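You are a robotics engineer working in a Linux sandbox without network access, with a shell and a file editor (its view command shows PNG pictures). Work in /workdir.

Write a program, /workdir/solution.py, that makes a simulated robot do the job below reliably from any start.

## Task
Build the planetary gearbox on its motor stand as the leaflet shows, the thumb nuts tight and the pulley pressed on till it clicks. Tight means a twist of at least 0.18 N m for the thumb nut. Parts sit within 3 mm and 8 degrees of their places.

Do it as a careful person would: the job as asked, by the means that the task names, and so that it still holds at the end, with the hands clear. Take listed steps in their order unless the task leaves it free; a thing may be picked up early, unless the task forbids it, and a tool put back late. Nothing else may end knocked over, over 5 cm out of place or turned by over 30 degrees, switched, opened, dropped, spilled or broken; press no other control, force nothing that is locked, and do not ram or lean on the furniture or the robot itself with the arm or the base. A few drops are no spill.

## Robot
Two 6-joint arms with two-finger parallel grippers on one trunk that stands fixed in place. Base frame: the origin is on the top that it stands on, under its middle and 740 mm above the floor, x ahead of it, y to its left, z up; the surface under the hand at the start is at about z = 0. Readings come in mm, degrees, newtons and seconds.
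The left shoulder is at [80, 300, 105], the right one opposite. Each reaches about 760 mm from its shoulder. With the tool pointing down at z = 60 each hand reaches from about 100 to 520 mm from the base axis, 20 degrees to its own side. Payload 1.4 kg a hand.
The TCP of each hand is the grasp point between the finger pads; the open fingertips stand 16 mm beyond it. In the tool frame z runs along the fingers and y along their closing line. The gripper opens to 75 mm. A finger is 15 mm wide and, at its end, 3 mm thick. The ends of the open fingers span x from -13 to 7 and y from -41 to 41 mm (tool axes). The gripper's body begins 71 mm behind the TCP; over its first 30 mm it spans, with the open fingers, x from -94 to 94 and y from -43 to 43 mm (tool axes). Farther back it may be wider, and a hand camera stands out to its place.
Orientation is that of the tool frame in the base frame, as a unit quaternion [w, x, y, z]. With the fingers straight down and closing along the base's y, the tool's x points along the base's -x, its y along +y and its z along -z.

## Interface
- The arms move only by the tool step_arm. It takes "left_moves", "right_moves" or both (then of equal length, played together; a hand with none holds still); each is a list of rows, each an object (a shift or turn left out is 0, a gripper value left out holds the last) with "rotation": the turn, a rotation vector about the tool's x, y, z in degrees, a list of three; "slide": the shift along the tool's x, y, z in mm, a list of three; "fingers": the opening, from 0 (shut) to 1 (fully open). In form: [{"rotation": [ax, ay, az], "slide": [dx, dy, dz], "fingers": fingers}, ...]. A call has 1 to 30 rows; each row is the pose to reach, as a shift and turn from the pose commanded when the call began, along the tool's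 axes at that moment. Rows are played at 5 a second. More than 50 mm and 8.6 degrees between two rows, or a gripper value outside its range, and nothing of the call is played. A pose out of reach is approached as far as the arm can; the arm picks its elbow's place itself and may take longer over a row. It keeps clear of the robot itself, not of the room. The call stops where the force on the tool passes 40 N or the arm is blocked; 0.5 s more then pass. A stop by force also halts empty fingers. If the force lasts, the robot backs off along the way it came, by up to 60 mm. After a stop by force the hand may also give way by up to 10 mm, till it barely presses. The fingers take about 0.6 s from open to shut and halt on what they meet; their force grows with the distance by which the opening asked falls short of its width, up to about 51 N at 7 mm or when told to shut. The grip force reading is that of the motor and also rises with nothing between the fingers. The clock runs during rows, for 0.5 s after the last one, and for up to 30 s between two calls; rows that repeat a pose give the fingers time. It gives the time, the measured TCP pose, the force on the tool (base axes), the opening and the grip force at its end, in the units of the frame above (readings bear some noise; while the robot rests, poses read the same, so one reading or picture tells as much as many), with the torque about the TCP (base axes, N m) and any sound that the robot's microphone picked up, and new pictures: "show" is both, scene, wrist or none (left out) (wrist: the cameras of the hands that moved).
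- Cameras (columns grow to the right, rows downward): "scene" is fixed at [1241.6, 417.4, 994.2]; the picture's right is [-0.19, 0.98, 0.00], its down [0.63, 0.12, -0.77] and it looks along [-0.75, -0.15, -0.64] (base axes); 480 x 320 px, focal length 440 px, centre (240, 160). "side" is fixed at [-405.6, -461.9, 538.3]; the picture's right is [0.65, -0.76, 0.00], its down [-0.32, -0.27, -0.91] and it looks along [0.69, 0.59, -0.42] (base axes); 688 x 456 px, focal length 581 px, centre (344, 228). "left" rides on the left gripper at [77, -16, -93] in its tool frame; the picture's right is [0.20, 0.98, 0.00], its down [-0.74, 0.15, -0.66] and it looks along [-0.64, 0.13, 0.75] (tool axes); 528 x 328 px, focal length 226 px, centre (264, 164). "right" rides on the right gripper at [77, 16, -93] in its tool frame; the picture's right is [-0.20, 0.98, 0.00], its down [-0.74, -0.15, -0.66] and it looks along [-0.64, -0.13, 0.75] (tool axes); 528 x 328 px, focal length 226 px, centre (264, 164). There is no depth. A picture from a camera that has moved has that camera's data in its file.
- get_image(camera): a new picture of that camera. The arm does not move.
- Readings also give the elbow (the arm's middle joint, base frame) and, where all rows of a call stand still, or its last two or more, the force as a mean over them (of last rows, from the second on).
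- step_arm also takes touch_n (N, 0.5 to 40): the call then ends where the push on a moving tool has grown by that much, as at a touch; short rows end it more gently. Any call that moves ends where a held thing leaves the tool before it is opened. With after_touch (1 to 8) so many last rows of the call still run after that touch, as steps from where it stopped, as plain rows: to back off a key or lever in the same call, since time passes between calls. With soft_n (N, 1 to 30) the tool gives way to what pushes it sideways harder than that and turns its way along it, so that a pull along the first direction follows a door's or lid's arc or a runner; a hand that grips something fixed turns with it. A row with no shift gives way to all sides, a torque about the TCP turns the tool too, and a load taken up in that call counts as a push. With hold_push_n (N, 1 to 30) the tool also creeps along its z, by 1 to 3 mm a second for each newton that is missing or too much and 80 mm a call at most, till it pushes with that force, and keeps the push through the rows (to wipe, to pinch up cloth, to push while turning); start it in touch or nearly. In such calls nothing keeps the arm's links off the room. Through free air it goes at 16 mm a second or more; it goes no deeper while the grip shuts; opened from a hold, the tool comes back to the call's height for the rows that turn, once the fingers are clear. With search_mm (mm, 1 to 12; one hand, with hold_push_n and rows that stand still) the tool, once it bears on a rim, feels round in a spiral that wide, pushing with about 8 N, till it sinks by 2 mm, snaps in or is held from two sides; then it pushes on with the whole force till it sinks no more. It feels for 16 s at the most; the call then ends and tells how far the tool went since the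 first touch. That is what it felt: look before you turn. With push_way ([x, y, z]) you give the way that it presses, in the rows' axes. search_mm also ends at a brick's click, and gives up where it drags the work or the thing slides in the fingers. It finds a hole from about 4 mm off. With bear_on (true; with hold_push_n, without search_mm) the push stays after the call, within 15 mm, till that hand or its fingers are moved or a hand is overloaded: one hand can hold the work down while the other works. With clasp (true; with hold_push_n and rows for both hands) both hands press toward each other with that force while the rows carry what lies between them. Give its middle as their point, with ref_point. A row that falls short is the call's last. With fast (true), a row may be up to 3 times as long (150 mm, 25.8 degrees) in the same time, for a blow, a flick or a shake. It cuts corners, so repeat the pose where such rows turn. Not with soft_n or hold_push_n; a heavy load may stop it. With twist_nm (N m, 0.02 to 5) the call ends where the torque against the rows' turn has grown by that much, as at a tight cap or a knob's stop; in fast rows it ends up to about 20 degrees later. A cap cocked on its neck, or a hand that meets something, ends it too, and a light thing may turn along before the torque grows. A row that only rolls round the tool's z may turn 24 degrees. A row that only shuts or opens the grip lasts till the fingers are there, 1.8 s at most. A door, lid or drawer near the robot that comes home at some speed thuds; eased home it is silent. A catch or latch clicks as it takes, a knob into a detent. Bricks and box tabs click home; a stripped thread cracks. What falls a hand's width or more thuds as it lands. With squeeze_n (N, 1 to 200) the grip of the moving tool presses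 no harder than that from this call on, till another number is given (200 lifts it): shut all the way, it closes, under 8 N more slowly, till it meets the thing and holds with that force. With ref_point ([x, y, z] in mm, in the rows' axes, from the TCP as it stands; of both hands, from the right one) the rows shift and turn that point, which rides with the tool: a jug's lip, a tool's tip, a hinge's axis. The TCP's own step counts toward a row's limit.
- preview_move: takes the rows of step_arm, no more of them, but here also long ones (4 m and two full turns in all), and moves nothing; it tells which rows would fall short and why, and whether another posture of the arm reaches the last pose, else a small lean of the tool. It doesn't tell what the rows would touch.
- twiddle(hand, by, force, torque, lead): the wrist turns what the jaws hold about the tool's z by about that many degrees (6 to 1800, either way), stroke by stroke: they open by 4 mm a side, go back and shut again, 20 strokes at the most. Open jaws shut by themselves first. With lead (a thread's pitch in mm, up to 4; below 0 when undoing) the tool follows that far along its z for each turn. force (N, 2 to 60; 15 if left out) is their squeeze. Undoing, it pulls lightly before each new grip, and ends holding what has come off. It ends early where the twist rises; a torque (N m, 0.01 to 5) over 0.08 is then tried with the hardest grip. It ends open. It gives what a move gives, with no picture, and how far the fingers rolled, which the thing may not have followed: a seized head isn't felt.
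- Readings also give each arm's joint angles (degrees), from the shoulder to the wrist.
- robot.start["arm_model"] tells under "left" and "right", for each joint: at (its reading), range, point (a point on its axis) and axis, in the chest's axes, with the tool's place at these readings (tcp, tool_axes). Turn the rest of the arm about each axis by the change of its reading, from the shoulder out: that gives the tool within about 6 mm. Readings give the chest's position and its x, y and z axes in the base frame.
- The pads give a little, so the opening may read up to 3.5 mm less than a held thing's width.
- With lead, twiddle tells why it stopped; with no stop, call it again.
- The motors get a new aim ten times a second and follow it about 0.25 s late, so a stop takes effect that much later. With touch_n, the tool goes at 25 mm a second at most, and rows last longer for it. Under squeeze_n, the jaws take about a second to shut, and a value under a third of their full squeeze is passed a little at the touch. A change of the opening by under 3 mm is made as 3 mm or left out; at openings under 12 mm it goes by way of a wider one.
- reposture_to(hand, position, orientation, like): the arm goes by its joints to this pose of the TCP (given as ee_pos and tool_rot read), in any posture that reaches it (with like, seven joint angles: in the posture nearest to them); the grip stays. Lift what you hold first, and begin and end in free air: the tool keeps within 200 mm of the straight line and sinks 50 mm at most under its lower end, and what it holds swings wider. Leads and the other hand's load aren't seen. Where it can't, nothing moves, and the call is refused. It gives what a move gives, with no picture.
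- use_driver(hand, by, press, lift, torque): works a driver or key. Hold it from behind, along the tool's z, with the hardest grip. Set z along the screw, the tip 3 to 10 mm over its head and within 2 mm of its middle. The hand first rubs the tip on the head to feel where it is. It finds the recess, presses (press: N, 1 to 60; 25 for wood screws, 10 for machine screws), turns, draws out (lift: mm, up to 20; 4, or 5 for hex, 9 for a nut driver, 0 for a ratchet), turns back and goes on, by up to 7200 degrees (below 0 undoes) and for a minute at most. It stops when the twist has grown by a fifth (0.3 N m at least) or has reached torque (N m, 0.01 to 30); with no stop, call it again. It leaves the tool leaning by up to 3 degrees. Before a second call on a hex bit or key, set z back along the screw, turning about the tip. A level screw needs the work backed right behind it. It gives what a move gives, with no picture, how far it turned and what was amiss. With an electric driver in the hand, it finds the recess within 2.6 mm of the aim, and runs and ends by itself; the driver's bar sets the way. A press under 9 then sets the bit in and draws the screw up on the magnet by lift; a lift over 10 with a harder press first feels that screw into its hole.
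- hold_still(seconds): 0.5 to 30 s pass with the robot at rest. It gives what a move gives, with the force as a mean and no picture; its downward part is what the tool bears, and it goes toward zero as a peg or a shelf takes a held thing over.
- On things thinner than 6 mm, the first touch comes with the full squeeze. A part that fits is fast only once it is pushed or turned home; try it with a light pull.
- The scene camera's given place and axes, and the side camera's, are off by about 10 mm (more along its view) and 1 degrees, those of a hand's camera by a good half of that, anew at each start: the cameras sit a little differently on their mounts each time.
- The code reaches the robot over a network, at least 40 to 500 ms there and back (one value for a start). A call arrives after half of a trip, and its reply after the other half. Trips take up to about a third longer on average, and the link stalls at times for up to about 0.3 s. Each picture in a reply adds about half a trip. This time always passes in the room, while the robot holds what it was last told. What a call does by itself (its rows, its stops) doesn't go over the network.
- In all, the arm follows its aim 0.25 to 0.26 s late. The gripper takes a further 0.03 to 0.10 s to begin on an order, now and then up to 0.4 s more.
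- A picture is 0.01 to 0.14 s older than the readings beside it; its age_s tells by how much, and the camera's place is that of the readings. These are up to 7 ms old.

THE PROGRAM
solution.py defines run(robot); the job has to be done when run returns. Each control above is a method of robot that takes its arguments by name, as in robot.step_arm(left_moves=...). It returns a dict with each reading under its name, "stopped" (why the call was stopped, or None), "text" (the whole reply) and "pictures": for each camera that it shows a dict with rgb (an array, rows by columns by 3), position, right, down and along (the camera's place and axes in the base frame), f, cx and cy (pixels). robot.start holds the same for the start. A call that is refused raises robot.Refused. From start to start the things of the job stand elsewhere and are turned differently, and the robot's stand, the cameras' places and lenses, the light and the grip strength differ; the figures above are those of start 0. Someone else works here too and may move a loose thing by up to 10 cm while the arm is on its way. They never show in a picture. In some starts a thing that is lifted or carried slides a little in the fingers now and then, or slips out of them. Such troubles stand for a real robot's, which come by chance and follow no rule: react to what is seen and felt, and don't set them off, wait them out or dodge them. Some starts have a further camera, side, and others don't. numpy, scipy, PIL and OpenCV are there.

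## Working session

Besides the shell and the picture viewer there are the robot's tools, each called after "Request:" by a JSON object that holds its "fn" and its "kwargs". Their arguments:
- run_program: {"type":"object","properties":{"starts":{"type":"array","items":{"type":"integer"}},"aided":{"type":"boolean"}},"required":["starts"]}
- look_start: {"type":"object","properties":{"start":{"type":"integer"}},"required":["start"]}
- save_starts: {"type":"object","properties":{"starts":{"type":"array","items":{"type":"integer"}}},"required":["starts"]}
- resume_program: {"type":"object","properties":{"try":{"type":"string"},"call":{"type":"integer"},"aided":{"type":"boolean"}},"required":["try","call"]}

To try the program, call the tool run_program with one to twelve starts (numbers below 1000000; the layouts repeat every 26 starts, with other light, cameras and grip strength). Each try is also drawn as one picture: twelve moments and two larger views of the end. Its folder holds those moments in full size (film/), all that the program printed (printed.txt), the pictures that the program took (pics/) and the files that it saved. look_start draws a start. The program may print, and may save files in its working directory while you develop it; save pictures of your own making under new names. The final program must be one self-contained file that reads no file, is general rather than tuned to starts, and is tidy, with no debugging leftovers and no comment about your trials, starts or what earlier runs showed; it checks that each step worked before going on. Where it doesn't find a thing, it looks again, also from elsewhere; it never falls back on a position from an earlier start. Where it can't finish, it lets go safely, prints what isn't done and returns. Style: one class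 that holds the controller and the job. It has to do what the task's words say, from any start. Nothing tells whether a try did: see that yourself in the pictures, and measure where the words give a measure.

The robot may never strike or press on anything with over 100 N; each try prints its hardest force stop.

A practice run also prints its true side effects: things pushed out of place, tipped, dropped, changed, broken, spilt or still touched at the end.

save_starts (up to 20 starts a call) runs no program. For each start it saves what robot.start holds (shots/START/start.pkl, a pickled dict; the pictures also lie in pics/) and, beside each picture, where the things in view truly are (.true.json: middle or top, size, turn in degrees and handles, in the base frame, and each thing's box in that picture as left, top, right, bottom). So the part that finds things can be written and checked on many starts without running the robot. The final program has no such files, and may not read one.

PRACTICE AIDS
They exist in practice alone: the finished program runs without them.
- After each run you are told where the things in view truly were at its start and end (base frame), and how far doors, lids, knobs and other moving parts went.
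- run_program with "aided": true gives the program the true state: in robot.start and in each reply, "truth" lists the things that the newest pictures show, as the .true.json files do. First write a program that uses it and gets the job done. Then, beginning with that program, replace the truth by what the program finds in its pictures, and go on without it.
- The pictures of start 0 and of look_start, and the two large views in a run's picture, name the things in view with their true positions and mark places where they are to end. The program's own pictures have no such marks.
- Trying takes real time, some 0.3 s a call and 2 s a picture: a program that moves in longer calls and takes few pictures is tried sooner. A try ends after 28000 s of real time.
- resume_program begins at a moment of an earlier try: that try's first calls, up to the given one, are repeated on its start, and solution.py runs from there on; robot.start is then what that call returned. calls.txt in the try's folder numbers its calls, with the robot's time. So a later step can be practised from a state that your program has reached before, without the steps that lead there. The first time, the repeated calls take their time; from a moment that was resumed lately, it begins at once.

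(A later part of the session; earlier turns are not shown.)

Request:
{"fn": "run_program", "kwargs": {"starts": [0,2,3,6,8,14,16,24], "aided": true}}

```text
start 0: the program ran to its end; ended at 1628 s after 782 calls; force stops 0; side effects: none; picture: runs/032_start0/film.png
truly, at the start (base frame, mm): gearbox motor stand middle [256.0, 202.0, 61.0], turned 69.0 degrees; planet carrier middle [101.0, 621.0, 12.0], turned 119.0 degrees; sun gear middle [295.0, -263.0, 7.0], turned 133.0 degrees; planet gear middle [190.0, -99.0, 7.0], turned -130.0 degrees; planet gear middle [288.0, 81.0, 7.0], turned -3.0 degrees; planet gear middle [339.0, -35.0, 7.0], turned -12.0 degrees; ring gear middle [330.0, 415.0, 12.0], turned -86.0 degrees; geared carrier plate middle [30.0, 448.0, 12.0], turned 177.0 degrees; planet carrier middle [327.0, 621.0, 12.0], turned -120.0 degrees; planet gear middle [312.0, -169.0, 7.0], turned 52.0 degrees; planet gear middle [190.0, 72.0, 7.0], turned -56.0 degrees; planet gear middle [428.0, -135.0, 7.0], turned 46.0 degrees; ring gear middle [192.0, 378.0, 12.0], turned -88.0 degrees; output plate middle [176.0, 501.0, 18.0], turned -160.0 degrees; gearbox cover middle [430.0, 125.0, 7.0], turned -17.0 degrees; ball bearing middle [422.0, 7.0, 5.0], turned -82.0 degrees
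truly, at the end (base frame, mm): gearbox motor stand middle [251.0, 200.0, 61.0], turned 63.0 degrees; planet carrier middle [259.0, 216.0, 68.0], turned 65.0 degrees; planet gear middle [272.0, 185.0, 91.0], turned 152.0 degrees; planet gear middle [273.0, 185.0, 68.0], turned -60.0 degrees; planet gear middle [226.0, 207.0, 68.0], turned -59.0 degrees; ring gear middle [262.0, 210.0, 68.0], turned -177.0 degrees; geared carrier plate middle [248.0, 209.0, 87.0], turned -175.0 degrees; planet carrier middle [248.0, 209.0, 91.0], turned -177.0 degrees; planet gear middle [269.0, 236.0, 91.0], turned 61.0 degrees; planet gear middle [268.0, 237.0, 68.0], turned 60.0 degrees; planet gear middle [225.0, 208.0, 91.0], turned 2.0 degrees; ring gear middle [252.0, 215.0, 93.0], turned -57.0 degrees; output plate middle [247.0, 210.0, 116.0], turned -177.0 degrees; gearbox cover middle [252.0, 215.0, 111.0], turned -57.0 degrees; ball bearing middle [255.0, 210.0, 114.0], turned -99.0 degrees; thumb nut middle [225.0, 259.0, 117.0], turned -47.0 degrees
ss [-0.5, 2.2, 34.6] [256.2 207.4 130.2]  
    #750 pushed [-0.05 -0.22 -0.12  0.2  -0.1  -0.  ] true [-0.62  0.33  0.   -0.77]
  TRUE stand [255.77 209.36] -117.0 carr(0.1 0.1 56.0 y-58 t0) sun(-0.7 -0.1 61.0 y7 t0) plan(14.3 25.5 84.0 y14 t0) plan(13.9 26.4 61.0 y12 t0) plan(15.6 -25.5 61.0 y13 t0) ring(-0.2 -0.4 56.0 y0 t0) gear(-0.1 -0.4 75.0 y-58 t0) carr(0.1 -0.3 79.0 y-60 t0) plan(-29.7 -0.3 84.0 y14 t0) plan(-30.2 -1.7 61.0 y11 t0) plan(15.2 -26.8 84.0 y13 t0) ring(-0.1 -0.3 80.0 y0 t0) outp(-0.5 -1.7 98.0 y-59 t0) cove(-0.1 -0.3 105.0 y0 t0) bear(-0.2 -1.0 110.0 y0 t0)
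== 18 call 750 t=1561 real 5265 cpu 159
  grasp pulley left at [70. 63.] cost 2.2 tilt 15 direct True q [ 69.   8. 119.  61.  76.  47.]
    width 38.9 inhand [-1.45  0.58  0.4   0.13  0.15  0.29]
    #765 line up [ 0.97  0.34 17.04 -0.02 -0.2   0.02] 
   look 275 BAD ['planet 0.40 c1.00 s0 e0.2 x1.2']
    #767 line up [-0.07  0.47 18.15 -0.35  0.12 -0.24] 
   look 276 BAD ['planet 0.40 c1.00 s0 e0.2 x1.2']
    #769 line up [ 0.    0.09 17.52  0.32 -0.19  0.17] 
    #770 sink 9.5 [-0.07 -0.18  9.54  0.04 -0.18 -0.12] 
    #771 sink 6.0 [ 0.78 -0.83  5.95 -0.08 -0.13  0.07] 
    #773 press [2.3, 1.1, 16.4] [249.3 210.1 137.8]  
   #774 t=1614 step_arm {'heard': 'snap'}
    #774 press [1.9, 0.5, 23.1] [248.  209.8 133.4]  
   look 277 BAD ['planet 0.36 c1.00 s0 e0.2 x1.3']
    #776 seen [ 0.48  0.09 -1.45  0.08 -0.38  0.18] 
   look 278 BAD ['planet 0.38 c1.00 s0 e0.2 x1.1']
    #780 free [ 0.47 -0.08 -1.48 -0.15 -0.74  0.15] 
  TRUE stand [255.77 209.36] -117.0 carr(0.1 0.1 56.0 y-58 t0) sun(-0.7 -0.1 61.0 y6 t0) plan(14.3 25.5 84.0 y14 t0) plan(13.9 26.4 61.0 y12 t0) plan(15.6 -25.5 61.0 y13 t0) ring(-0.2 -0.4 56.0 y0 t0) gear(-0.1 -0.4 75.0 y-58 t0) carr(0.1 -0.3 79.0 y-60 t0) plan(-29.7 -0.3 84.0 y13 t0) plan(-30.2 -1.7 61.0 y12 t0) plan(15.2 -26.8 84.0 y14 t0) ring(-0.1 -0.3 80.0 y0 t0) outp(-0.3 -1.6 98.0 y-60 t0) cove(-0.1 -0.3 105.0 y0 t0) bear(-0.2 -1.0 110.0 y0 t0)
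== 19 call 780 t=1622 real 5519 cpu 166
  TRUE stand [255.77 209.36] -117.0 carr(0.1 0.1 56.0 y-58 t0) sun(-0.7 -0.1 61.0 y6 t0) plan(14.3 25.5 84.0 y14 t0) plan(13.9 26.4 61.0 y12 t0) plan(15.6 -25.5 61.0 y13 t0) ring(-0.2 -0.4 56.0 y0 t0) gear(-0.1 -0.4 75.0 y-58 t0) carr(0.1 -0.3 79.0 y-60 t0) plan(-29.7 -0.3 84.0 y13 t0) plan(-30.2 -1.7 61.0 y12 t0) plan(15.2 -26.8 84.0 y14 t0) ring(-0.1 -0.3 80.0 y0 t0) outp(-0.3 -1.6 98.0 y-60 t0) cove(-0.1 -0.3 105.0 y0 t0) bear(-0.2 -1.0 110.0 y0 t0)
END built 19 real 5701

start 2: the program ran to its end; ended at 2283 s after 1171 calls; force stops 0; side effects: none; picture: runs/032_start2/film.png
truly, at the start (base frame, mm): gearbox motor stand middle [379.0, 89.0, 61.0], turned 87.0 degrees; planet carrier middle [192.0, 438.0, 12.0], turned 76.0 degrees; sun gear middle [584.0, -141.0, 7.0], turned 101.0 degrees; planet gear middle [169.0, 296.0, 7.0], turned -22.0 degrees; planet gear middle [315.0, -96.0, 7.0], turned 72.0 degrees; planet gear middle [185.0, -106.0, 7.0], turned 16.0 degrees; ring gear middle [448.0, 252.0, 12.0], turned -19.0 degrees; geared carrier plate middle [465.0, 469.0, 12.0], turned -38.0 degrees; planet carrier middle [297.0, 508.0, 12.0], turned -111.0 degrees; planet gear middle [424.0, -109.0, 7.0], turned 44.0 degrees; planet gear middle [249.0, -54.0, 7.0], turned 164.0 degrees; planet gear middle [303.0, -216.0, 7.0], turned -168.0 degrees; ring gear middle [274.0, 246.0, 12.0], turned -95.0 degrees; output plate middle [311.0, 398.0, 18.0], turned 171.0 degrees; gearbox cover middle [467.0, -325.0, 7.0], turned -89.0 degrees; ball bearing middle [261.0, 84.0, 5.0], turned 169.0 degrees
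truly, at the end (base frame, mm): gearbox motor stand middle [379.0, 93.0, 61.0], turned 86.0 degrees; planet carrier middle [380.0, 111.0, 68.0], turned 88.0 degrees; sun gear middle [380.0, 103.0, 68.0], turned 33.0 degrees; planet gear middle [381.0, 133.0, 68.0], turned -158.0 degrees; planet gear middle [353.0, 90.0, 91.0], turned -124.0 degrees; planet gear middle [405.0, 87.0, 68.0], turned 21.0 degrees; ring gear middle [374.0, 107.0, 93.0], turned -34.0 degrees; geared carrier plate middle [380.0, 111.0, 87.0], turned 88.0 degrees; planet carrier middle [380.0, 111.0, 91.0], turned 87.0 degrees; planet gear middle [404.0, 87.0, 91.0], turned 55.0 degrees; planet gear middle [353.0, 89.0, 68.0], turned -67.0 degrees; planet gear middle [381.0, 133.0, 91.0], turned -155.0 degrees; ring gear middle [385.0, 106.0, 68.0], turned -154.0 degrees; output plate middle [385.0, 99.0, 116.0], turned -33.0 degrees; gearbox cover middle [375.0, 107.0, 111.0], turned -34.0 degrees; ball bearing middle [261.0, 84.0, 5.0], turned 169.0 degrees
1144 t=2241 step_arm {'stops so far': 1}
    #1145 stroke 0 [ 0.2  1.  -0.3]  true [([379.0, 92.0, 61.0], 86.0, 0)]
   #1146 t=2245 step_arm {'stops so far': 1}
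    #1147 stroke 160 [-0.8 -1.2 -1. ]  true [([379.0, 92.0, 61.0], 86.0, 0)]
   #1148 t=2248 step_arm {'stops so far': 1}
    #1149 stroke 0 [-0.3 -0.4  0.9]  true [([379.0, 92.0, 61.0], 86.0, 0)]
   #1150 t=2252 step_arm {'stops so far': 1}
    #1151 stroke 160 [-0.  -1.2  0.6]  true [([379.0, 92.0, 61.0], 86.0, 0)]
   #1152 t=2254 step_arm {'stops so far': 1}
    #1153 stroke 0 [-0.2  1.8 -0.6]  true [([379.0, 92.0, 61.0], 86.0, 0)]
   #1154 t=2258 step_arm {'stops so far': 1}
    #1155 stroke 160 [ 1.   3.3 -1.6]  true [([379.0, 93.0, 61.0], 86.0, 0)]
   #1156 t=2261 step_arm {'stops so far': 1}
    #1157 stroke 0 [-0.4 -1.8 -0.2]  true [([379.0, 93.0, 61.0], 86.0, 0)]
   #1158 t=2265 step_arm {'stops so far': 1}
    #1159 stroke 160 [ 0.8  3.1 -1.1]  true [([379.0, 93.0, 61.0], 86.0, 0)]
   #1160 t=2267 step_arm {'stops so far': 1}
   #1161 t=2270 step_arm {'stops so far': 1}
   #1162 t=2271 step_arm {'stops so far': 1}
   #1163 t=2272 step_arm {'stops so far': 1}
   #1164 t=2273 step_arm {'stops so far': 1}
   #1165 t=2274 step_arm {'stops so far': 1}
   #1166 t=2275 step_arm {'stops so far': 1}
    #1166 twists [0.0, 0.23, 0.32, 0.41]  true [([379.0, 93.0, 61.0], 86.0, 0)]
   #1167 t=2276 step_arm {'stops so far': 1}
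   look 428 BAD ['planet 0.37 c1.00 s2 e0.2 x1.6']
   #1169 t=2279 step_arm {'stops so far': 1}
  TRUE stand [379.73 103.47] -94.0 carr(-0.0 0.0 56.0 y-58 t0) sun(0.5 0.3 61.0 y7 t0) plan(-29.5 -0.8 61.0 y11 t0) plan(15.3 -25.7 84.0 y-15 t0) plan(14.7 26.4 61.0 y10 t0) ring(0.1 -0.3 80.0 y0 t0) gear(-0.0 0.0 75.0 y-58 t0) carr(-0.0 -0.1 79.0 y-59 t0) plan(14.7 25.4 84.0 y14 t0) plan(16.3 -25.7 61.0 y12 t0) plan(-29.5 -0.8 84.0 y14 t0) ring(0.4 -0.6 56.0 y0 t0) outp(0.5 -1.0 98.0 y-59 t0) cove(0.1 0.7 105.0 y0 t0)
== 17 call 1169 t=2279 real 8195 cpu 207
   #1170 t=2282 step_arm {'stops so far': 1}
   #1171 t=2283 step_arm {'stops so far': 1}
  TRUE stand [379.73 103.47] -94.0 carr(-0.0 0.0 56.0 y-58 t0) sun(0.5 0.3 61.0 y7 t0) plan(-29.5 -0.8 61.0 y11 t0) plan(15.3 -25.7 84.0 y-15 t0) plan(14.7 26.4 61.0 y10 t0) ring(0.1 -0.3 80.0 y0 t0) gear(-0.0 0.0 75.0 y-58 t0) carr(-0.0 -0.1 79.0 y-59 t0) plan(14.7 25.4 84.0 y14 t0) plan(16.3 -25.7 61.0 y12 t0) plan(-29.5 -0.8 84.0 y14 t0) ring(0.4 -0.6 56.0 y0 t0) outp(0.5 -1.0 98.0 y-59 t0) cove(0.1 0.7 105.0 y0 t0)
END built 17 real 8413

start 3: the program ran to its end; ended at 1286 s after 503 calls; force stops 0; side effects: none; picture: runs/032_start3/film.png
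truly, at the start (base frame, mm): gearbox motor stand middle [202.0, -173.0, 61.0], turned -38.0 degrees; planet carrier middle [543.0, -396.0, 12.0], turned -35.0 degrees; sun gear middle [343.0, 16.0, 7.0], turned 12.0 degrees; planet gear middle [222.0, -73.0, 7.0], turned 23.0 degrees; planet gear middle [406.0, -134.0, 7.0], turned -60.0 degrees; planet gear middle [-30.0, 224.0, 7.0], turned 73.0 degrees; ring gear middle [322.0, -388.0, 12.0], turned 130.0 degrees; geared carrier plate middle [641.0, -348.0, 12.0], turned -4.0 degrees; planet carrier middle [595.0, -489.0, 12.0], turned -162.0 degrees; planet gear middle [-88.0, -72.0, 7.0], turned 138.0 degrees; planet gear middle [-9.0, 116.0, 7.0], turned -2.0 degrees; planet gear middle [262.0, -11.0, 7.0], turned 95.0 degrees; ring gear middle [478.0, -213.0, 12.0], turned 142.0 degrees; output plate middle [429.0, -485.0, 18.0], turned 167.0 degrees; gearbox cover middle [99.0, -119.0, 7.0], turned -138.0 degrees; ball bearing middle [226.0, 204.0, 5.0], turned 165.0 degrees
truly, at the end (base frame, mm): gearbox motor stand middle [202.0, -172.0, 61.0], turned -38.0 degrees; planet carrier middle [217.0, -183.0, 68.0], turned -37.0 degrees; sun gear middle [211.0, -179.0, 68.0], turned -94.0 degrees; planet gear middle [214.0, -149.0, 68.0], turned 82.0 degrees; planet gear middle [-30.0, 224.0, 7.0], turned 73.0 degrees; ring gear middle [210.0, -185.0, 68.0], turned 82.0 degrees; geared carrier plate middle [211.0, -171.0, 87.0], turned 83.0 degrees; planet carrier middle [216.0, -183.0, 91.0], turned -37.0 degrees; planet gear middle [183.0, -190.0, 91.0], turned -7.0 degrees; planet gear middle [234.0, -197.0, 91.0], turned -37.0 degrees; planet gear middle [235.0, -197.0, 68.0], turned 51.0 degrees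; ring gear middle [478.0, -213.0, 12.0], turned 142.0 degrees; output plate middle [429.0, -485.0, 18.0], turned 167.0 degrees; gearbox cover middle [99.0, -119.0, 7.0], turned -138.0 degrees; ball bearing middle [226.0, 204.0, 5.0], turned 165.0 degrees; thumb nut middle [281.0, 112.0, 7.0], turned 94.0 degrees
9 t0) plan(14.4 25.9 84.0 y-14 t0) plan(-30.1 -0.0 84.0 y-14 t0) plan(-30.9 -0.6 61.0 y14 t0)
== fail6 call 492 t=1262 real 2341 cpu 104
Step 11: the arm was stopped: None.
   #493 t=1264 step_arm {'stops so far': 2}
   #494 t=1266 step_arm {'stops so far': 2}
   #496 t=1272 step_arm {'left hand out of reach, approached as far as the arm can': "row 17 (row 17: the arm would meet the robot's body; short by 6.0 mm and 2.0 degrees)", 'stops so far': 2}
  TRUE stand [ 210.27 -178.46] 142.0 carr(-0.6 -0.4 56.0 y-59 t0) sun(-0.9 -0.0 61.0 y4 t0) plan(13.8 26.7 61.0 y13 t0) plan(15.2 -25.5 61.0 y-15 t0) ring(-0.6 -0.3 56.0 y0 t0) gear(0.2 0.1 75.0 y-59 t0) carr(0.2 0.2 79.0 y-59 t0) plan(14.4 25.9 84.0 y-14 t0) plan(-30.1 -0.0 84.0 y-14 t0) plan(-30.9 -0.6 61.0 y14 t0)
== fail7 call 496 t=1272 real 2349 cpu 106
Step 11: the arm was stopped: None.
   #497 t=1274 step_arm {'stops so far': 2}
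   #498 t=1276 step_arm {'stops so far': 2}
   #500 t=1282 step_arm {'stops so far': 2}
   #501 t=1284 step_arm {'stops so far': 2}
   #503 t=1286 step_arm {'left hand out of reach, approached as far as the arm can': "row 2 (row 2: the arm would meet the robot's body; short by 7.0 mm and 4.0 degrees)", 'stops so far': 2}
  TRUE stand [ 210.27 -178.46] 142.0 carr(-0.6 -0.4 56.0 y-59 t0) sun(-0.9 -0.0 61.0 y4 t0) plan(13.8 26.7 61.0 y13 t0) plan(15.2 -25.5 61.0 y-15 t0) ring(-0.6 -0.3 56.0 y0 t0) gear(0.2 0.1 75.0 y-59 t0) carr(0.2 0.2 79.0 y-59 t0) plan(14.4 25.9 84.0 y-14 t0) plan(-30.1 -0.0 84.0 y-14 t0) plan(-30.9 -0.6 61.0 y14 t0)
== fail8 call 503 t=1286 real 2359 cpu 107
Step 11: the arm was stopped: None.
Traceback (most recent call last):
  File "solution.py", line 1902, in run
    while len(j.built)<=19 and time.time()-j.t0<LIMIT: j.do_step()
                                                       ~~~~~~~~~^^
  File "solution.py", line 1857, in do_step
    Job.do_step(s); s.true_stack(); s.checkpoint('%02d'%(len(s.built)-1))
    ~~~~~~~~~~~^^^
  File "solution.py", line 1757, in do_step
    raise RuntimeError('the %s could not be fitted' % seat.kind)
RuntimeError: the planet could not be fitted
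== end call 503 t=1286 real 2359 cpu 107
  TRUE stand [ 210.27 -178.46] 142.0 carr(-0.6 -0.4 56.0 y-59 t0) sun(-0.9 -0.0 61.0 y4 t0) plan(13.8 26.7 61.0 y13 t0) plan(15.2 -25.5 61.0 y-15 t0) ring(-0.6 -0.3 56.0 y0 t0) gear(0.2 0.1 75.0 y-59 t0) carr(0.2 0.2 79.0 y-59 t0) plan(14.4 25.9 84.0 y-14 t0) plan(-30.1 -0.0 84.0 y-14 t0) plan(-30.9 -0.6 61.0 y14 t0)
END built 10 real 2475

start 6: the program ran to its end; ended at 1994 s after 962 calls; force stops 0; side effects: none; picture: runs/032_start6/film.png
truly, at the start (base frame, mm): gearbox motor stand middle [305.0, 167.0, 61.0], turned -40.0 degrees; planet carrier middle [727.0, 402.0, 12.0], turned 87.0 degrees; sun gear middle [170.0, -72.0, 7.0], turned 46.0 degrees; planet gear middle [79.0, -117.0, 7.0], turned -6.0 degrees; planet gear middle [-5.0, 213.0, 7.0], turned -37.0 degrees; planet gear middle [156.0, 88.0, 7.0], turned -30.0 degrees; ring gear middle [603.0, 216.0, 12.0], turned 38.0 degrees; geared carrier plate middle [353.0, 321.0, 12.0], turned 147.0 degrees; planet carrier middle [551.0, 556.0, 12.0], turned 78.0 degrees; planet gear middle [389.0, 90.0, 7.0], turned -118.0 degrees; planet gear middle [127.0, -15.0, 7.0], turned -42.0 degrees; planet gear middle [220.0, 234.0, 7.0], turned -74.0 degrees; ring gear middle [453.0, 262.0, 12.0], turned -134.0 degrees; output plate middle [475.0, 456.0, 18.0], turned 52.0 degrees; gearbox cover middle [317.0, -112.0, 7.0], turned 17.0 degrees; ball bearing middle [190.0, -300.0, 5.0], turned -103.0 degrees
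truly, at the end (base frame, mm): gearbox motor stand middle [304.0, 165.0, 61.0], turned -45.0 degrees; planet carrier middle [313.0, 166.0, 91.0], turned 76.0 degrees; sun gear middle [311.0, 158.0, 68.0], turned 80.0 degrees; planet gear middle [333.0, 138.0, 91.0], turned 135.0 degrees; planet gear middle [283.0, 150.0, 91.0], turned 166.0 degrees; planet gear middle [333.0, 138.0, 68.0], turned -78.0 degrees; ring gear middle [310.0, 152.0, 93.0], turned 75.0 degrees; geared carrier plate middle [313.0, 166.0, 87.0], turned 77.0 degrees; planet carrier middle [317.0, 153.0, 68.0], turned -44.0 degrees; planet gear middle [319.0, 188.0, 68.0], turned -168.0 degrees; planet gear middle [319.0, 188.0, 91.0], turned -76.0 degrees; planet gear middle [282.0, 150.0, 68.0], turned 72.0 degrees; ring gear middle [318.0, 159.0, 68.0], turned -165.0 degrees; output plate middle [316.0, 154.0, 116.0], turned -43.0 degrees; gearbox cover middle [310.0, 152.0, 111.0], turned 75.0 degrees; ball bearing middle [311.0, 159.0, 114.0], turned -58.0 degrees
 carr(0.3 -0.6 56.0 y-59 t0) plan(16.2 -26.9 61.0 y12 t0) plan(15.4 -26.2 84.0 y-15 t0) plan(15.4 26.2 61.0 y11 t0) ring(-0.4 -0.0 56.0 y0 t0) outp(0.3 -0.6 98.0 y-59 t0) cove(0.3 -0.7 105.0 y0 t0) bear(1.3 -0.7 110.0 y0 t0)
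== 18 call 911 t=1882 real 5838 cpu 195
  grasp pulley right at [-120. -103.] cost 8.6 tilt 10 direct False q [131.   0. 122.  49.  87. -18.]
    width 38.3 inhand [-0.28  0.14 -0.55 -0.13  0.35  0.2 ]
  grasp pulley left at [139.  11.] cost 1.6 tilt 0 direct True q [ 67.  10. 113.  54.  91.  79.]
    width 38.3 inhand [-0.08  0.3  -0.51  0.25  0.05 -0.15]
   look 341 BAD ['planet 0.39 c1.00 s1 e0.2 x1.2', 'planet 0.32 c1.00 s0 e0.2 x1.2']
   look 342 BAD ['planet 0.29 c1.00 s0 e0.2 x1.3']
    #944 line up [-0.93  1.18 16.46 -0.03  0.16 -0.15] 
    #946 line up [ 1.85 -0.6  18.57 -0.32 -0.01 -0.18] 
   look 344 BAD ['planet 0.36 c1.00 s1 e0.2 x1.3', 'planet 0.31 c1.00 s0 e0.2 x1.3']
    #948 line up [-0.24 -0.58 17.51 -0.02  0.31 -0.37] 
   look 345 BAD ['planet 0.37 c1.00 s0 e0.2 x1.3', 'planet 0.30 c1.00 s1 e0.2 x1.3']
    #950 line up [-0.45  0.25 18.44 -0.05  0.17 -0.09] 
    #951 sink 10.0 [-0.77  0.55  9.9   0.25 -0.04 -0.  ] 
    #952 sink 6.0 [-1.02  0.16  5.81  0.1  -0.06 -0.09] 
   #954 t=1982 step_arm {'heard': 'snap'}
    #954 press [1.2, 0.8, 16.0] [308.8 154.  136.4]  
   look 346 BAD ['planet 0.40 c1.00 s2 e0.3 x1.4']
    #956 seen [-0.28  0.78 -1.85  0.37  0.02 -1.17] 
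   look 347 BAD ['planet 0.36 c1.00 s0 e0.2 x1.2']
    #960 free [-0.17  0.53 -1.84 -0.36 -0.42 -1.25] 
  TRUE stand [311.42 157.58] 135.0 carr(1.0 -0.6 79.0 y-59 t0) sun(0.6 0.0 61.0 y5 t0) plan(-29.1 -1.4 84.0 y-15 t0) plan(14.7 25.5 84.0 y-14 t0) plan(-29.1 -1.4 61.0 y12 t0) ring(0.3 -0.7 80.0 y0 t0) gear(0.9 -0.7 75.0 y-58 t0) carr(0.3 -0.6 56.0 y-59 t0) plan(16.2 -26.9 61.0 y12 t0) plan(16.2 -26.9 84.0 y14 t0) plan(15.4 26.2 61.0 y12 t0) ring(-0.4 -0.0 56.0 y0 t0) outp(1.7 -0.4 98.0 y-58 t0) cove(0.3 -0.7 105.0 y0 t0) bear(1.3 -0.7 110.0 y0 t0)
== 19 call 960 t=1988 real 6133 cpu 206
  TRUE stand [311.42 157.58] 135.0 carr(1.0 -0.6 79.0 y-59 t0) sun(0.6 0.0 61.0 y5 t0) plan(-29.1 -1.4 84.0 y-15 t0) plan(14.7 25.5 84.0 y-14 t0) plan(-29.1 -1.4 61.0 y12 t0) ring(0.3 -0.7 80.0 y0 t0) gear(0.9 -0.7 75.0 y-58 t0) carr(0.3 -0.6 56.0 y-59 t0) plan(16.2 -26.9 61.0 y12 t0) plan(16.2 -26.9 84.0 y14 t0) plan(15.4 26.2 61.0 y12 t0) ring(-0.4 -0.0 56.0 y0 t0) outp(1.7 -0.4 98.0 y-58 t0) cove(0.3 -0.7 105.0 y0 t0) bear(1.3 -0.7 110.0 y0 t0)
END built 19 real 6358

start 8: the program ran to its end; ended at 1395 s after 504 calls; force stops 0; side effects: none; picture: runs/032_start8/film.png
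truly, at the start (base frame, mm): gearbox motor stand middle [226.0, -12.0, 61.0], turned -19.0 degrees; planet carrier middle [550.0, -21.0, 12.0], turned 6.0 degrees; sun gear middle [30.0, 163.0, 7.0], turned 150.0 degrees; planet gear middle [-30.0, -293.0, 7.0], turned -41.0 degrees; planet gear middle [235.0, -137.0, 7.0], turned -82.0 degrees; planet gear middle [-92.0, -36.0, 7.0], turned -86.0 degrees; ring gear middle [398.0, -140.0, 12.0], turned 170.0 degrees; geared carrier plate middle [386.0, 175.0, 12.0], turned 44.0 degrees; planet carrier middle [651.0, -20.0, 12.0], turned -145.0 degrees; planet gear middle [140.0, 146.0, 7.0], turned 10.0 degrees; planet gear middle [-167.0, -20.0, 7.0], turned -83.0 degrees; planet gear middle [-266.0, -114.0, 7.0], turned 76.0 degrees; ring gear middle [391.0, 17.0, 12.0], turned -180.0 degrees; output plate middle [546.0, 196.0, 18.0], turned 126.0 degrees; gearbox cover middle [-32.0, -151.0, 7.0], turned -160.0 degrees; ball bearing middle [92.0, -120.0, 5.0], turned -148.0 degrees
truly, at the end (base frame, mm): gearbox motor stand middle [226.0, -12.0, 61.0], turned -19.0 degrees; planet carrier middle [230.0, -20.0, 68.0], turned -139.0 degrees; sun gear middle [235.0, -16.0, 68.0], turned -134.0 degrees; planet gear middle [-30.0, -293.0, 7.0], turned -41.0 degrees; planet gear middle [230.0, 14.0, 68.0], turned 36.0 degrees; planet gear middle [213.0, -34.0, 91.0], turned -80.0 degrees; ring gear middle [240.0, -11.0, 68.0], turned -140.0 degrees; geared carrier plate middle [243.0, -17.0, 87.0], turned -19.0 degrees; planet carrier middle [230.0, -19.0, 91.0], turned -140.0 degrees; planet gear middle [213.0, -35.0, 68.0], turned -54.0 degrees; planet gear middle [264.0, -25.0, 68.0], turned 97.0 degrees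; planet gear middle [231.0, 15.0, 91.0], turned 36.0 degrees; ring gear middle [391.0, 17.0, 12.0], turned -180.0 degrees; output plate middle [546.0, 196.0, 18.0], turned 126.0 degrees; gearbox cover middle [-32.0, -151.0, 7.0], turned -160.0 degrees; ball bearing middle [92.0, -120.0, 5.0], turned -148.0 degrees
m was blocked (arm near the robot's body); the commanded pose is now the measured one", 'right hand out of reach, approached as far as the arm can': "row 5 (row 5: the arm would meet the robot's body; short by 4.0 mm and 2.0 degrees)", 'stops so far': 1, 'stopped in row 6 (right hand)': "the arm was blocked (arm near the robot's body); the commanded pose is now the measured one"}
Step 11: the arm was stopped: stopped in row 6 (right hand): the arm was blocked (arm near the robot's body); the commanded pose is now the measured one.
   #497 t=1386 step_arm {'stops so far': 1}
   #498 t=1387 step_arm {'right hand out of reach, approached as far as the arm can': "row 1 (row 1: the arm would meet the robot's body; short by 3.0 mm and 1.0 degrees)", 'stops so far': 1}
Step 11: the arm was stopped: None.
   #499 t=1389 step_arm {'stops so far': 1}
   #500 t=1390 step_arm {'right hand out of reach, approached as far as the arm can': "row 1 (row 1: the arm would meet the robot's body; short by 5.0 mm and 1.0 degrees)", 'stops so far': 1}
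Step 11: the arm was stopped: None.
   #501 t=1391 step_arm {'stops so far': 1}
   #502 t=1392 step_arm {'right hand out of reach, approached as far as the arm can': "row 1 (row 1: the arm would meet the robot's body; short by 5.0 mm and 1.0 degrees)", 'stops so far': 1}
Step 11: the arm was stopped: None.
   #503 t=1394 step_arm {'stops so far': 1}
   #504 t=1395 step_arm {'right hand out of reach, approached as far as the arm can': "row 1 (row 1: the arm would meet the robot's body; short by 6.0 mm and 1.0 degrees)", 'stops so far': 1}
Step 11: the arm was stopped: None.
Traceback (most recent call last):
  File "solution.py", line 1902, in run
    while len(j.built)<=19 and time.time()-j.t0<LIMIT: j.do_step()
                                                       ~~~~~~~~~^^
  File "solution.py", line 1857, in do_step
    Job.do_step(s); s.true_stack(); s.checkpoint('%02d'%(len(s.built)-1))
    ~~~~~~~~~~~^^^
  File "solution.py", line 1757, in do_step
    raise RuntimeError('the %s could not be fitted' % seat.kind)
RuntimeError: the planet could not be fitted
== end call 504 t=1395 real 1791 cpu 124
  TRUE stand [235.93 -15.42] 161.0 carr(0.4 -0.2 56.0 y-60 t0) sun(0.7 0.9 61.0 y5 t0) plan(15.2 -25.9 61.0 y10 t0) plan(15.6 25.0 84.0 y14 t0) ring(0.9 0.1 56.0 y-1 t0) gear(0.3 -0.8 75.0 y-60 t0) carr(0.6 -1.1 79.0 y59 t0) plan(15.3 26.0 61.0 y10 t0) plan(-29.7 -0.1 61.0 y11 t0) plan(14.6 -27.2 84.0 y10 t0)
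END built 10 real 1927

start 14: the program ran to its end; ended at 203 s after 100 calls; force stops 0; side effects: gb sun is still touched; picture: runs/032_start14/film.png
truly, at the start (base frame, mm): gearbox motor stand middle [395.0, 227.0, 61.0], turned 166.0 degrees; planet carrier middle [382.0, 539.0, 12.0], turned 97.0 degrees; sun gear middle [644.0, 35.0, 7.0], turned 141.0 degrees; planet gear middle [375.0, -245.0, 7.0], turned 90.0 degrees; planet gear middle [83.0, -83.0, 7.0], turned -68.0 degrees; planet gear middle [216.0, 171.0, 7.0], turned 134.0 degrees; ring gear middle [430.0, 401.0, 12.0], turned -87.0 degrees; geared carrier plate middle [216.0, 255.0, 12.0], turned -112.0 degrees; planet carrier middle [481.0, 534.0, 12.0], turned -25.0 degrees; planet gear middle [116.0, 142.0, 7.0], turned 156.0 degrees; planet gear middle [267.0, -36.0, 7.0], turned 104.0 degrees; planet gear middle [574.0, -23.0, 7.0], turned -12.0 degrees; ring gear middle [283.0, 391.0, 12.0], turned -90.0 degrees; output plate middle [141.0, 428.0, 18.0], turned 125.0 degrees; gearbox cover middle [343.0, 65.0, 7.0], turned -85.0 degrees; ball bearing middle [163.0, -43.0, 5.0], turned 82.0 degrees
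truly, at the end (base frame, mm): gearbox motor stand middle [395.0, 227.0, 61.0], turned 166.0 degrees; planet carrier middle [391.0, 235.0, 68.0], turned 46.0 degrees; sun gear middle [171.0, 39.0, 34.0], turned 149.0 degrees; planet gear middle [375.0, -245.0, 7.0], turned 90.0 degrees; planet gear middle [83.0, -83.0, 7.0], turned -68.0 degrees; planet gear middle [216.0, 171.0, 7.0], turned 134.0 degrees; ring gear middle [430.0, 401.0, 12.0], turned -87.0 degrees; geared carrier plate middle [216.0, 255.0, 12.0], turned -112.0 degrees; planet carrier middle [481.0, 534.0, 12.0], turned -25.0 degrees; planet gear middle [116.0, 142.0, 7.0], turned 156.0 degrees; planet gear middle [267.0, -36.0, 7.0], turned 104.0 degrees; planet gear middle [574.0, -23.0, 7.0], turned -12.0 degrees; ring gear middle [283.0, 391.0, 12.0], turned -90.0 degrees; output plate middle [141.0, 428.0, 18.0], turned 125.0 degrees; gearbox cover middle [343.0, 65.0, 7.0], turned -85.0 degrees; ball bearing middle [163.0, -43.0, 5.0], turned 82.0 degrees
p carrier left at [379. 534.] cost 2.0 tilt 0 direct True q [-36.  43.  64.  73.  91.   4.]
    width 60.4 inhand [-0.32  0.36  0.76  0.11 -0.23  0.36]
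    #40 line up [ 0.35 -0.35  7.64 -0.06 -0.47  0.2 ] true [ 0.73 -0.79  7.    1.  ]
    #42 line up [ 0.58  0.1   7.69 -0.04  0.02  0.21] true [ 0.73 -0.79  7.    1.  ]
    #44 line up [ 0.25 -0.14  6.97  0.08 -0.14  0.07] true [ 0.73 -0.79  6.    1.  ]
    #45 sink -1.0 [-0.29 -0.97  0.8  -0.02 -0.36 -0.15] 
    #46 sink -3.0 [ 0.17 -0.67  0.53 -0.27 -0.41 -0.15] 
    #47 seen [ 0.1  -0.31  0.61 -0.19 -0.41 -0.14] true [ 0.73 -0.66  0.    0.  ]
    #51 free [-0.05 -0.19  1.21 -0.08 -0.41  0.05] true [ 0.73 -0.66  0.    0.  ]
  TRUE stand [384.81 229.54] -14.0 carr(0.9 0.3 56.0 y-60 t0)
== 01 call 51 t=104 real 71 cpu 16
    #61 settle [ 0.7  -0.73  3.89  0.17  0.27 -0.17] 
  grasp sun left at [640.  36.] cost 18.8 tilt 45 direct False q [ 20.  69.  26.  45.  67. -22.]
    #63 down [ 2.66 -0.72  1.99  0.25  0.21 -0.05] 
   look 28 BAD ['sun 0.59 c0.51 s2 e1.0 x1.8']
    width 32.8 inhand [-0.94 -0.34  3.28  0.16  0.23  0.25]
  TRUE stand [384.81 229.54] -14.0 carr(0.9 0.3 56.0 y-60 t0)
== fail1 call 70 t=142 real 100 cpu 19
Step 2: the sun is not seen in the fingers.
  TRUE stand [384.81 229.54] -14.0 carr(0.9 0.3 56.0 y-60 t0) sun(-1.4 2.2 88.0 y-0 t1)
== fail2 call 75 t=152 real 111 cpu 19
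Step 2: the sun is not seen in the fingers.
Step 2: the sun is not seen in the fingers.
  TRUE stand [384.81 229.54] -14.0 carr(0.9 0.3 56.0 y-60 t0) sun(-1.6 3.2 87.0 y-0 t0)
== fail3 call 85 t=172 real 130 cpu 22
Step 2: the sun is not seen in the fingers.
Step 2: the sun is not seen in the fingers.
  TRUE stand [384.81 229.54] -14.0 carr(0.9 0.3 56.0 y-60 t0) sun(0.3 -0.5 89.0 y-0 t1)
== fail4 call 95 t=192 real 150 cpu 25
Step 2: the sun is not seen in the fingers.
Step 2: the sun is not seen in the fingers.
Traceback (most recent call last):
  File "solution.py", line 1902, in run
    while len(j.built)<=19 and time.time()-j.t0<LIMIT: j.do_step()
                                                       ~~~~~~~~~^^
  File "solution.py", line 1857, in do_step
    Job.do_step(s); s.true_stack(); s.checkpoint('%02d'%(len(s.built)-1))
    ~~~~~~~~~~~^^^
  File "solution.py", line 1757, in do_step
    raise RuntimeError('the %s could not be fitted' % seat.kind)
RuntimeError: the sun could not be fitted
== end call 100 t=203 real 161 cpu 27
  TRUE stand [384.81 229.54] -14.0 carr(0.9 0.3 56.0 y-60 t0)
END built 1 real 196

start 16: the program ran to its end; ended at 2467 s after 1048 calls; force stops 0; side effects: none; picture: runs/032_start16/film.png
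truly, at the start (base frame, mm): gearbox motor stand middle [431.0, 133.0, 61.0], turned 160.0 degrees; planet carrier middle [454.0, 421.0, 12.0], turned 120.0 degrees; sun gear middle [324.0, -253.0, 7.0], turned 168.0 degrees; planet gear middle [347.0, -130.0, 7.0], turned -102.0 degrees; planet gear middle [516.0, -277.0, 7.0], turned 42.0 degrees; planet gear middle [123.0, -203.0, 7.0], turned -24.0 degrees; ring gear middle [431.0, 291.0, 12.0], turned -90.0 degrees; geared carrier plate middle [239.0, 422.0, 12.0], turned -60.0 degrees; planet carrier middle [354.0, 493.0, 12.0], turned -86.0 degrees; planet gear middle [505.0, -37.0, 7.0], turned 7.0 degrees; planet gear middle [250.0, -101.0, 7.0], turned 90.0 degrees; planet gear middle [261.0, 6.0, 7.0], turned 103.0 degrees; ring gear middle [206.0, 221.0, 12.0], turned 173.0 degrees; output plate middle [124.0, 410.0, 18.0], turned -82.0 degrees; gearbox cover middle [554.0, -154.0, 7.0], turned -178.0 degrees; ball bearing middle [348.0, 0.0, 5.0], turned 132.0 degrees
truly, at the end (base frame, mm): gearbox motor stand middle [423.0, 135.0, 61.0], turned 135.0 degrees; planet carrier middle [422.0, 144.0, 91.0], turned 16.0 degrees; sun gear middle [415.0, 142.0, 68.0], turned -42.0 degrees; planet gear middle [444.0, 151.0, 68.0], turned -19.0 degrees; planet gear middle [394.0, 163.0, 91.0], turned 106.0 degrees; planet gear middle [444.0, 151.0, 91.0], turned -103.0 degrees; ring gear middle [417.0, 149.0, 93.0], turned -105.0 degrees; geared carrier plate middle [422.0, 144.0, 87.0], turned 15.0 degrees; planet carrier middle [423.0, 144.0, 68.0], turned 15.0 degrees; planet gear middle [408.0, 114.0, 91.0], turned -44.0 degrees; planet gear middle [408.0, 113.0, 68.0], turned 44.0 degrees;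 planet gear middle [394.0, 163.0, 68.0], turned 105.0 degrees; ring gear middle [420.0, 137.0, 68.0], turned 135.0 degrees; output plate middle [413.0, 135.0, 116.0], turned -104.0 degrees; gearbox cover middle [416.0, 149.0, 111.0], turned -105.0 degrees; ball bearing middle [348.0, 0.0, 5.0], turned 132.0 degrees
  0.4 -0.3]  true [([420.0, 132.0, 61.0], 146.0, 0)]
    #1011 stroke 0 [-0.2  0.1  0.3]  true [([420.0, 132.0, 61.0], 146.0, 0)]
   look 379 BAD ['planet 0.36 c1.00 s0 e0.2 x1.9']
    #1013 stroke 110 [ 0.   0.4 -0. ]  true [([420.0, 132.0, 61.0], 146.0, 0)]
    #1015 stroke 0 [ 0.8 -0.4  0.6]  true [([420.0, 132.0, 61.0], 146.0, 0)]
   look 381 BAD ['planet 0.37 c1.00 s0 e0.2 x1.9']
    #1017 stroke 110 [-0.4 -1.1 -0.2]  true [([420.0, 132.0, 61.0], 146.0, 0)]
    #1019 stroke 0 [-0.1 -0.7  0.5]  true [([420.0, 132.0, 61.0], 146.0, 0)]
   look 383 BAD ['planet 0.37 c1.00 s0 e0.2 x1.9']
    #1021 stroke 110 [0.7 0.1 0.1]  true [([420.0, 132.0, 61.0], 146.0, 0)]
    #1023 stroke 0 [ 0.3 -0.5 -0. ]  true [([420.0, 132.0, 61.0], 146.0, 0)]
   look 385 BAD ['planet 0.36 c1.00 s0 e0.2 x1.9']
    #1025 stroke 110 [ 0.2  0.2 -0. ]  true [([420.0, 132.0, 61.0], 146.0, 0)]
    #1027 stroke 0 [ 0.6  0.2 -0.5]  true [([420.0, 132.0, 61.0], 146.0, 0)]
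   look 387 BAD ['planet 0.34 c1.00 s0 e0.2 x1.9']
    #1029 stroke 110 [-0.1  1.5 -0. ]  true [([420.0, 132.0, 61.0], 146.0, 0)]
    #1031 stroke 0 [-0.3  0.5 -0.3]  true [([420.0, 132.0, 61.0], 146.0, 0)]
    #1033 stroke 110 [ 1.2 -0.2 -0.1]  true [([419.0, 132.0, 61.0], 143.0, 0)]
    #1035 stroke 0 [-0.1 -0.4 -0. ]  true [([419.0, 132.0, 61.0], 143.0, 0)]
   look 391 BAD ['planet 0.39 c1.00 s0 e0.2 x1.9']
    #1037 stroke 110 [0.5 0.9 0.3]  true [([419.0, 131.0, 61.0], 141.0, 0)]
    #1043 twists [0.0, 0.49, 0.44]  true [([423.0, 135.0, 61.0], 135.0, 0)]
   look 392 BAD ['cover 0.31 c0.95 s33 e0.7 x2.0']
  TRUE stand [415.58 142.42] -45.0 carr(-0.2 -0.9 79.0 y-59 t0) sun(-0.1 -0.7 61.0 y3 t0) plan(14.0 26.2 61.0 y11 t0) plan(-29.8 -0.7 84.0 y-14 t0) plan(14.0 26.2 84.0 y-13 t0) ring(-0.4 0.0 80.0 y0 t0) gear(-0.3 -0.8 75.0 y-60 t0) carr(0.4 -0.1 56.0 y-60 t0) plan(14.7 -25.5 84.0 y-14 t0) plan(15.4 -26.2 61.0 y14 t0) plan(-29.8 -0.7 61.0 y-15 t0) ring(0.5 -0.7 56.0 y0 t0) outp(-0.4 -0.6 98.0 y-59 t0) cove(-1.1 -0.7 105.0 y0 t0)
== 17 call 1046 t=2462 real 8075 cpu 185
  TRUE stand [415.58 142.42] -45.0 carr(-0.2 -0.9 79.0 y-59 t0) sun(-0.1 -0.7 61.0 y3 t0) plan(14.0 26.2 61.0 y11 t0) plan(-29.8 -0.7 84.0 y-14 t0) plan(14.0 26.2 84.0 y-13 t0) ring(-0.4 0.0 80.0 y0 t0) gear(-0.3 -0.8 75.0 y-60 t0) carr(0.4 -0.1 56.0 y-60 t0) plan(14.7 -25.5 84.0 y-14 t0) plan(15.4 -26.2 61.0 y14 t0) plan(-29.8 -0.7 61.0 y-15 t0) ring(0.5 -0.7 56.0 y0 t0) outp(-0.4 -0.6 98.0 y-59 t0) cove(-1.1 -0.7 105.0 y0 t0)
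END built 17 real 8270

start 24: the program ran to its end; ended at 1818 s after 881 calls; force stops 0; side effects: none; picture: runs/032_start24/film.png
truly, at the start (base frame, mm): gearbox motor stand middle [412.0, 86.0, 61.0], turned -89.0 degrees; planet carrier middle [215.0, 380.0, 12.0], turned -63.0 degrees; sun gear middle [152.0, -40.0, 7.0], turned 17.0 degrees; planet gear middle [130.0, -181.0, 7.0], turned -35.0 degrees; planet gear middle [244.0, -96.0, 7.0], turned 63.0 degrees; planet gear middle [331.0, -34.0, 7.0], turned 95.0 degrees; ring gear middle [473.0, 240.0, 12.0], turned 93.0 degrees; geared carrier plate middle [212.0, 506.0, 12.0], turned -146.0 degrees; planet carrier middle [342.0, 406.0, 12.0], turned -106.0 degrees; planet gear middle [575.0, 80.0, 7.0], turned -108.0 degrees; planet gear middle [94.0, -116.0, 7.0], turned -159.0 degrees; planet gear middle [272.0, -246.0, 7.0], turned -14.0 degrees; ring gear middle [243.0, 222.0, 12.0], turned 128.0 degrees; output plate middle [470.0, 457.0, 18.0], turned 68.0 degrees; gearbox cover middle [539.0, -204.0, 7.0], turned 72.0 degrees; ball bearing middle [597.0, -6.0, 5.0], turned -21.0 degrees
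truly, at the end (base frame, mm): gearbox motor stand middle [401.0, 88.0, 61.0], turned -101.0 degrees; sun gear middle [399.0, 78.0, 68.0], turned 14.0 degrees; planet gear middle [427.0, 88.0, 91.0], turned 111.0 degrees; planet gear middle [427.0, 87.0, 68.0], turned 171.0 degrees; planet gear middle [392.0, 49.0, 68.0], turned 139.0 degrees; ring gear middle [393.0, 77.0, 93.0], turned 19.0 degrees; geared carrier plate middle [394.0, 84.0, 87.0], turned 138.0 degrees; planet carrier middle [393.0, 83.0, 91.0], turned 138.0 degrees; planet gear middle [376.0, 98.0, 91.0], turned -99.0 degrees; planet gear middle [377.0, 99.0, 68.0], turned 174.0 degrees; planet gear middle [393.0, 49.0, 91.0], turned 109.0 degrees; ring gear middle [403.0, 74.0, 68.0], turned 139.0 degrees; output plate middle [406.0, 81.0, 116.0], turned 18.0 degrees; gearbox cover middle [404.0, 74.0, 111.0], turned 139.0 degrees; ball bearing middle [398.0, 78.0, 115.0], turned -102.0 degrees; thumb nut middle [344.0, 59.0, 117.0], turned 77.0 degrees
 up [ 0.03 -1.13 25.55 -0.24  0.1  -1.67] true [-0.81 -1.04 26.   -1.52]
   look 320 BAD ['planet 0.20 c1.00 s0 e0.2 x1.2']
    #852 line up [-0.89  0.1  27.51  0.14  0.38  0.87] true [-1.74  0.03 28.    1.  ]
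   look 321 BAD ['planet 0.25 c1.00 s1 e0.2 x1.2']
    #854 line up [ 1.16 -1.34 27.01 -0.19  0.03  0.09] true [ 1.18 -1.18 27.    0.21]
   look 322 BAD ['planet 0.18 c1.00 s1 e0.2 x1.2']
    #856 line up [-0.04  0.07 28.   -0.06  0.12  0.1 ] true [-0.74 -0.04 28.    0.22]
    #857 sink 19.0 [ 0.21  2.3  24.1   0.92 -0.35  0.22] 
    #858 wriggle [-0.29  2.49 24.13  1.28 -0.33 -0.13] 
    #859 wriggle [-0.34 -0.11 21.19  0.41 -0.63 -0.49] 
    #860 sink 15.0 [ 0.07  1.88 19.94  1.05 -0.27  0.03] 
    #861 wriggle [ 0.07 -0.19 14.86 -0.01 -0.28 -0.16] 
   look 323 BAD ['planet 0.28 c1.00 s2 e0.2 x1.3']
    #862 seen [-0.75  0.06 14.82 -0.11 -0.18  0.11] true [-1.74  0.03 15.    0.22]
   look 324 BAD ['planet 0.16 c1.00 s1 e0.2 x1.2']
    #866 free [-0.43 -0.16 13.78 -0.    0.12  0.01] true [-0.74 -0.04 15.    0.17]
   look 325 BAD ['planet 0.18 c1.00 s0 e0.2 x1.1']
   look 326 BAD ['planet 0.25 c1.00 s1 e0.2 x1.2']
    #872 press [-1.4, 0.6, 18.8] [399.8  83.  143.7]  
    #873 press [-1.0, 0.7, 23.8] [398.7  83.2 137.4]  
    #874 press [-1.4, 1.2, 30.3] [397.3  81.9 136.1]  
    #875 press [-3.4, 4.0, 31.5] [397.5  83.1 135.4]  
    #876 press [-2.5, 2.8, 34.5] [396.9  82.5 134.5]  
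   look 327 BAD ['planet 0.21 c1.00 s1 e0.2 x1.2']
    #879 pushed [ 0.09 -0.11  0.74 -0.03  0.04 -0.  ] true [ 0.19 -1.11  0.    0.2 ]
  TRUE stand [399.    77.69] 79.0 carr(1.4 -0.3 56.0 y59 t0) sun(0.3 0.1 61.0 y-5 t0) plan(15.5 -25.5 84.0 y-13 t1) plan(14.5 -25.7 61.0 y-13 t0) plan(-29.5 1.4 61.0 y-15 t0) ring(1.4 0.1 80.0 y0 t0) gear(1.4 -0.3 75.0 y59 t0) carr(0.2 0.5 79.0 y59 t0) plan(15.5 26.4 84.0 y-13 t0) plan(16.7 25.7 61.0 y-10 t0) plan(-29.3 0.4 84.0 y15 t0) ring(0.4 1.0 56.0 y-0 t0) outp(0.9 0.3 98.0 y59 t0) cove(0.6 0.0 105.0 y-0 t0) bear(0.1 1.0 110.0 y0 t0)
== 18 call 879 t=1812 real 7811 cpu 154
  TRUE stand [399.    77.69] 79.0 carr(1.4 -0.3 56.0 y59 t0) sun(0.3 0.1 61.0 y-5 t0) plan(15.5 -25.5 84.0 y-13 t1) plan(14.5 -25.7 61.0 y-13 t0) plan(-29.5 1.4 61.0 y-15 t0) ring(1.4 0.1 80.0 y0 t0) gear(1.4 -0.3 75.0 y59 t0) carr(0.2 0.5 79.0 y59 t0) plan(15.5 26.4 84.0 y-13 t0) plan(16.7 25.7 61.0 y-10 t0) plan(-29.3 0.4 84.0 y15 t0) ring(0.4 1.0 56.0 y-0 t0) outp(0.9 0.3 98.0 y59 t0) cove(0.6 0.0 105.0 y-0 t0) bear(0.1 1.0 110.0 y0 t0)
END built 18 real 7978
```

```bash
cd /workdir && for s in 0 2 3 6 8 14 16 24; do echo "--- $s"; grep -E "^==|^Step" runs/032_start$s/printed.txt | cut -c1-150 | awk '/^== [0-9s]/{printf "%s:%s/%s ", $2,$5,$7; next} /^== fail/{next} {print ""; print}'; echo; done
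```

```text
--- 0
survey:t=45/28 01:t=92/63 02:t=198/153 03:t=252/210 04:t=311/279 05:t=366/348 06:t=452/474 07:t=506/548 08:t=586/720 09:t=641/875 10:t=701/1046 11:t=803/1227 12:t=878/1539 13:t=920/1648 14:t=967/1773 15:t=1137/2670 16:t=1292/3696 17:t=1480/4905 
Step 18: the bearing is not where it was seen.
18:t=1561/5265 19:t=1622/5519 
--- 2
survey:t=112/71 01:t=171/123 
Step 2: the sun is not where it was seen.
02:t=282/227 
Step 3: the arm was stopped: stopped in row 16 (left hand): the arm was blocked (arm near the robot's body); the commanded pose is now the measured on
03:t=347/295 04:t=406/370 05:t=466/449 06:t=547/600 07:t=594/672 08:t=658/757 09:t=726/979 
Step 10: the planet does not sit in its place.

Step 10: the planet does not sit in its place.

Step 10: the planet does not sit in its place.

Step 10: the planet does not sit in its place.
10:t=1003/1971 
Step 11: the planet is not seen in the fingers.

Step 11: the planet is not seen in the fingers.

Step 11: the planet is not seen in the fingers.

Step 11: the planet is not seen in the fingers.

Step 11: the planet is not seen in the fingers.

Step 11: the planet is not seen in the fingers.
11:t=1351/3514 12:t=1408/3737 13:t=1461/3890 14:t=1557/4291 15:t=1734/5443 16:t=1908/6693 
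Step 17: the arm was stopped: None.

Step 17: the arm was stopped: None.
17:t=2279/8195 
--- 3
survey:t=122/75 
Step 1: the carrier does not go into its seat.
01:t=299/258 02:t=401/372 03:t=456/432 04:t=522/523 05:t=584/621 06:t=667/760 07:t=726/838 
Step 8: the carrier is not where it was seen.

Step 8: the carrier does not go into its seat.
08:t=1077/1914 09:t=1152/2111 10:t=1224/2318 
Step 11: the arm was stopped: None.

Step 11: the arm was stopped: stopped in row 2 (left hand): the arm was blocked (arm near the robot's body); the commanded pose is now the measured on

Step 11: the arm was stopped: stopped in row 4 (left hand): the arm was blocked (arm near the robot's body); the commanded pose is now the measured on

Step 11: the arm was stopped: None.

Step 11: the arm was stopped: None.

Step 11: the arm was stopped: None.

Step 11: the arm was stopped: None.

== end call 503 t=1286 real 2359 cpu 107

--- 6
survey:t=133/83 01:t=242/186 02:t=298/241 03:t=350/297 04:t=407/367 05:t=462/441 06:t=541/573 07:t=604/652 08:t=705/776 09:t=752/905 10:t=820/1126 11:t=877/1292 12:t=948/1553 13:t=1008/1681 14:t=1068/1861 15:t=1236/3006 16:t=1410/4152 17:t=1767/5451 18:t=1882/5838 19:t=1988/6133 
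--- 8
survey:t=146/84 
Step 1: the carrier does not go into its seat.

Step 1: the carrier does not go into its seat.
01:t=500/409 
Step 2: the arm was stopped: None.

Step 2: the arm was stopped: None.
02:t=642/534 03:t=730/628 04:t=830/737 05:t=912/828 06:t=1009/992 07:t=1066/1073 08:t=1196/1262 09:t=1271/1502 
Step 10: the arm was stopped: None.

Step 10: the arm was stopped: None.

Step 10: no clear way was found for the left arm.
10:t=1367/1772 
Step 11: the arm was stopped: None.

Step 11: the arm was stopped: None.

Step 11: the arm was stopped: stopped in row 6 (right hand): the arm was blocked (arm near the robot's body); the commanded pose is now the measured o

Step 11: the arm was stopped: None.

Step 11: the arm was stopped: None.

Step 11: the arm was stopped: None.

Step 11: the arm was stopped: None.

== end call 504 t=1395 real 1791 cpu 124

--- 14
survey:t=52/31 01:t=104/71 
Step 2: the sun is not seen in the fingers.

Step 2: the sun is not seen in the fingers.

Step 2: the sun is not seen in the fingers.

Step 2: the sun is not seen in the fingers.

Step 2: the sun is not seen in the fingers.

Step 2: the sun is not seen in the fingers.

Step 2: the sun is not seen in the fingers.

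== end call 100 t=203 real 161 cpu 27

--- 16
survey:t=113/66 
Step 1: the carrier does not go into its seat.
01:t=356/294 
Step 2: the sun does not go into its seat.
02:t=587/536 03:t=658/610 04:t=730/691 05:t=804/807 06:t=889/949 07:t=961/1044 08:t=1034/1160 09:t=1104/1358 10:t=1244/1844 
Step 11: the planet is not where it was seen.
11:t=1382/2218 12:t=1467/2558 13:t=1548/2950 14:t=1659/3183 
Step 15: the nut does not go into its seat.
15:t=1953/5130 16:t=2174/6557 17:t=2462/8075 
--- 24
survey:t=50/29 01:t=110/79 02:t=157/124 03:t=220/188 04:t=271/247 05:t=335/326 06:t=415/477 07:t=468/553 08:t=534/654 09:t=603/853 10:t=659/1028 11:t=711/1224 12:t=792/1667 13:t=857/1930 
Step 14: the cover does not go into its seat.
14:t=1054/2979 15:t=1240/4075 
Step 16: the arm was stopped: None.
16:t=1433/5365 
Step 17: the arm was stopped: None.
17:t=1652/6753 
Step 18: the bearing is not where it was seen.
18:t=1812/7811 
```

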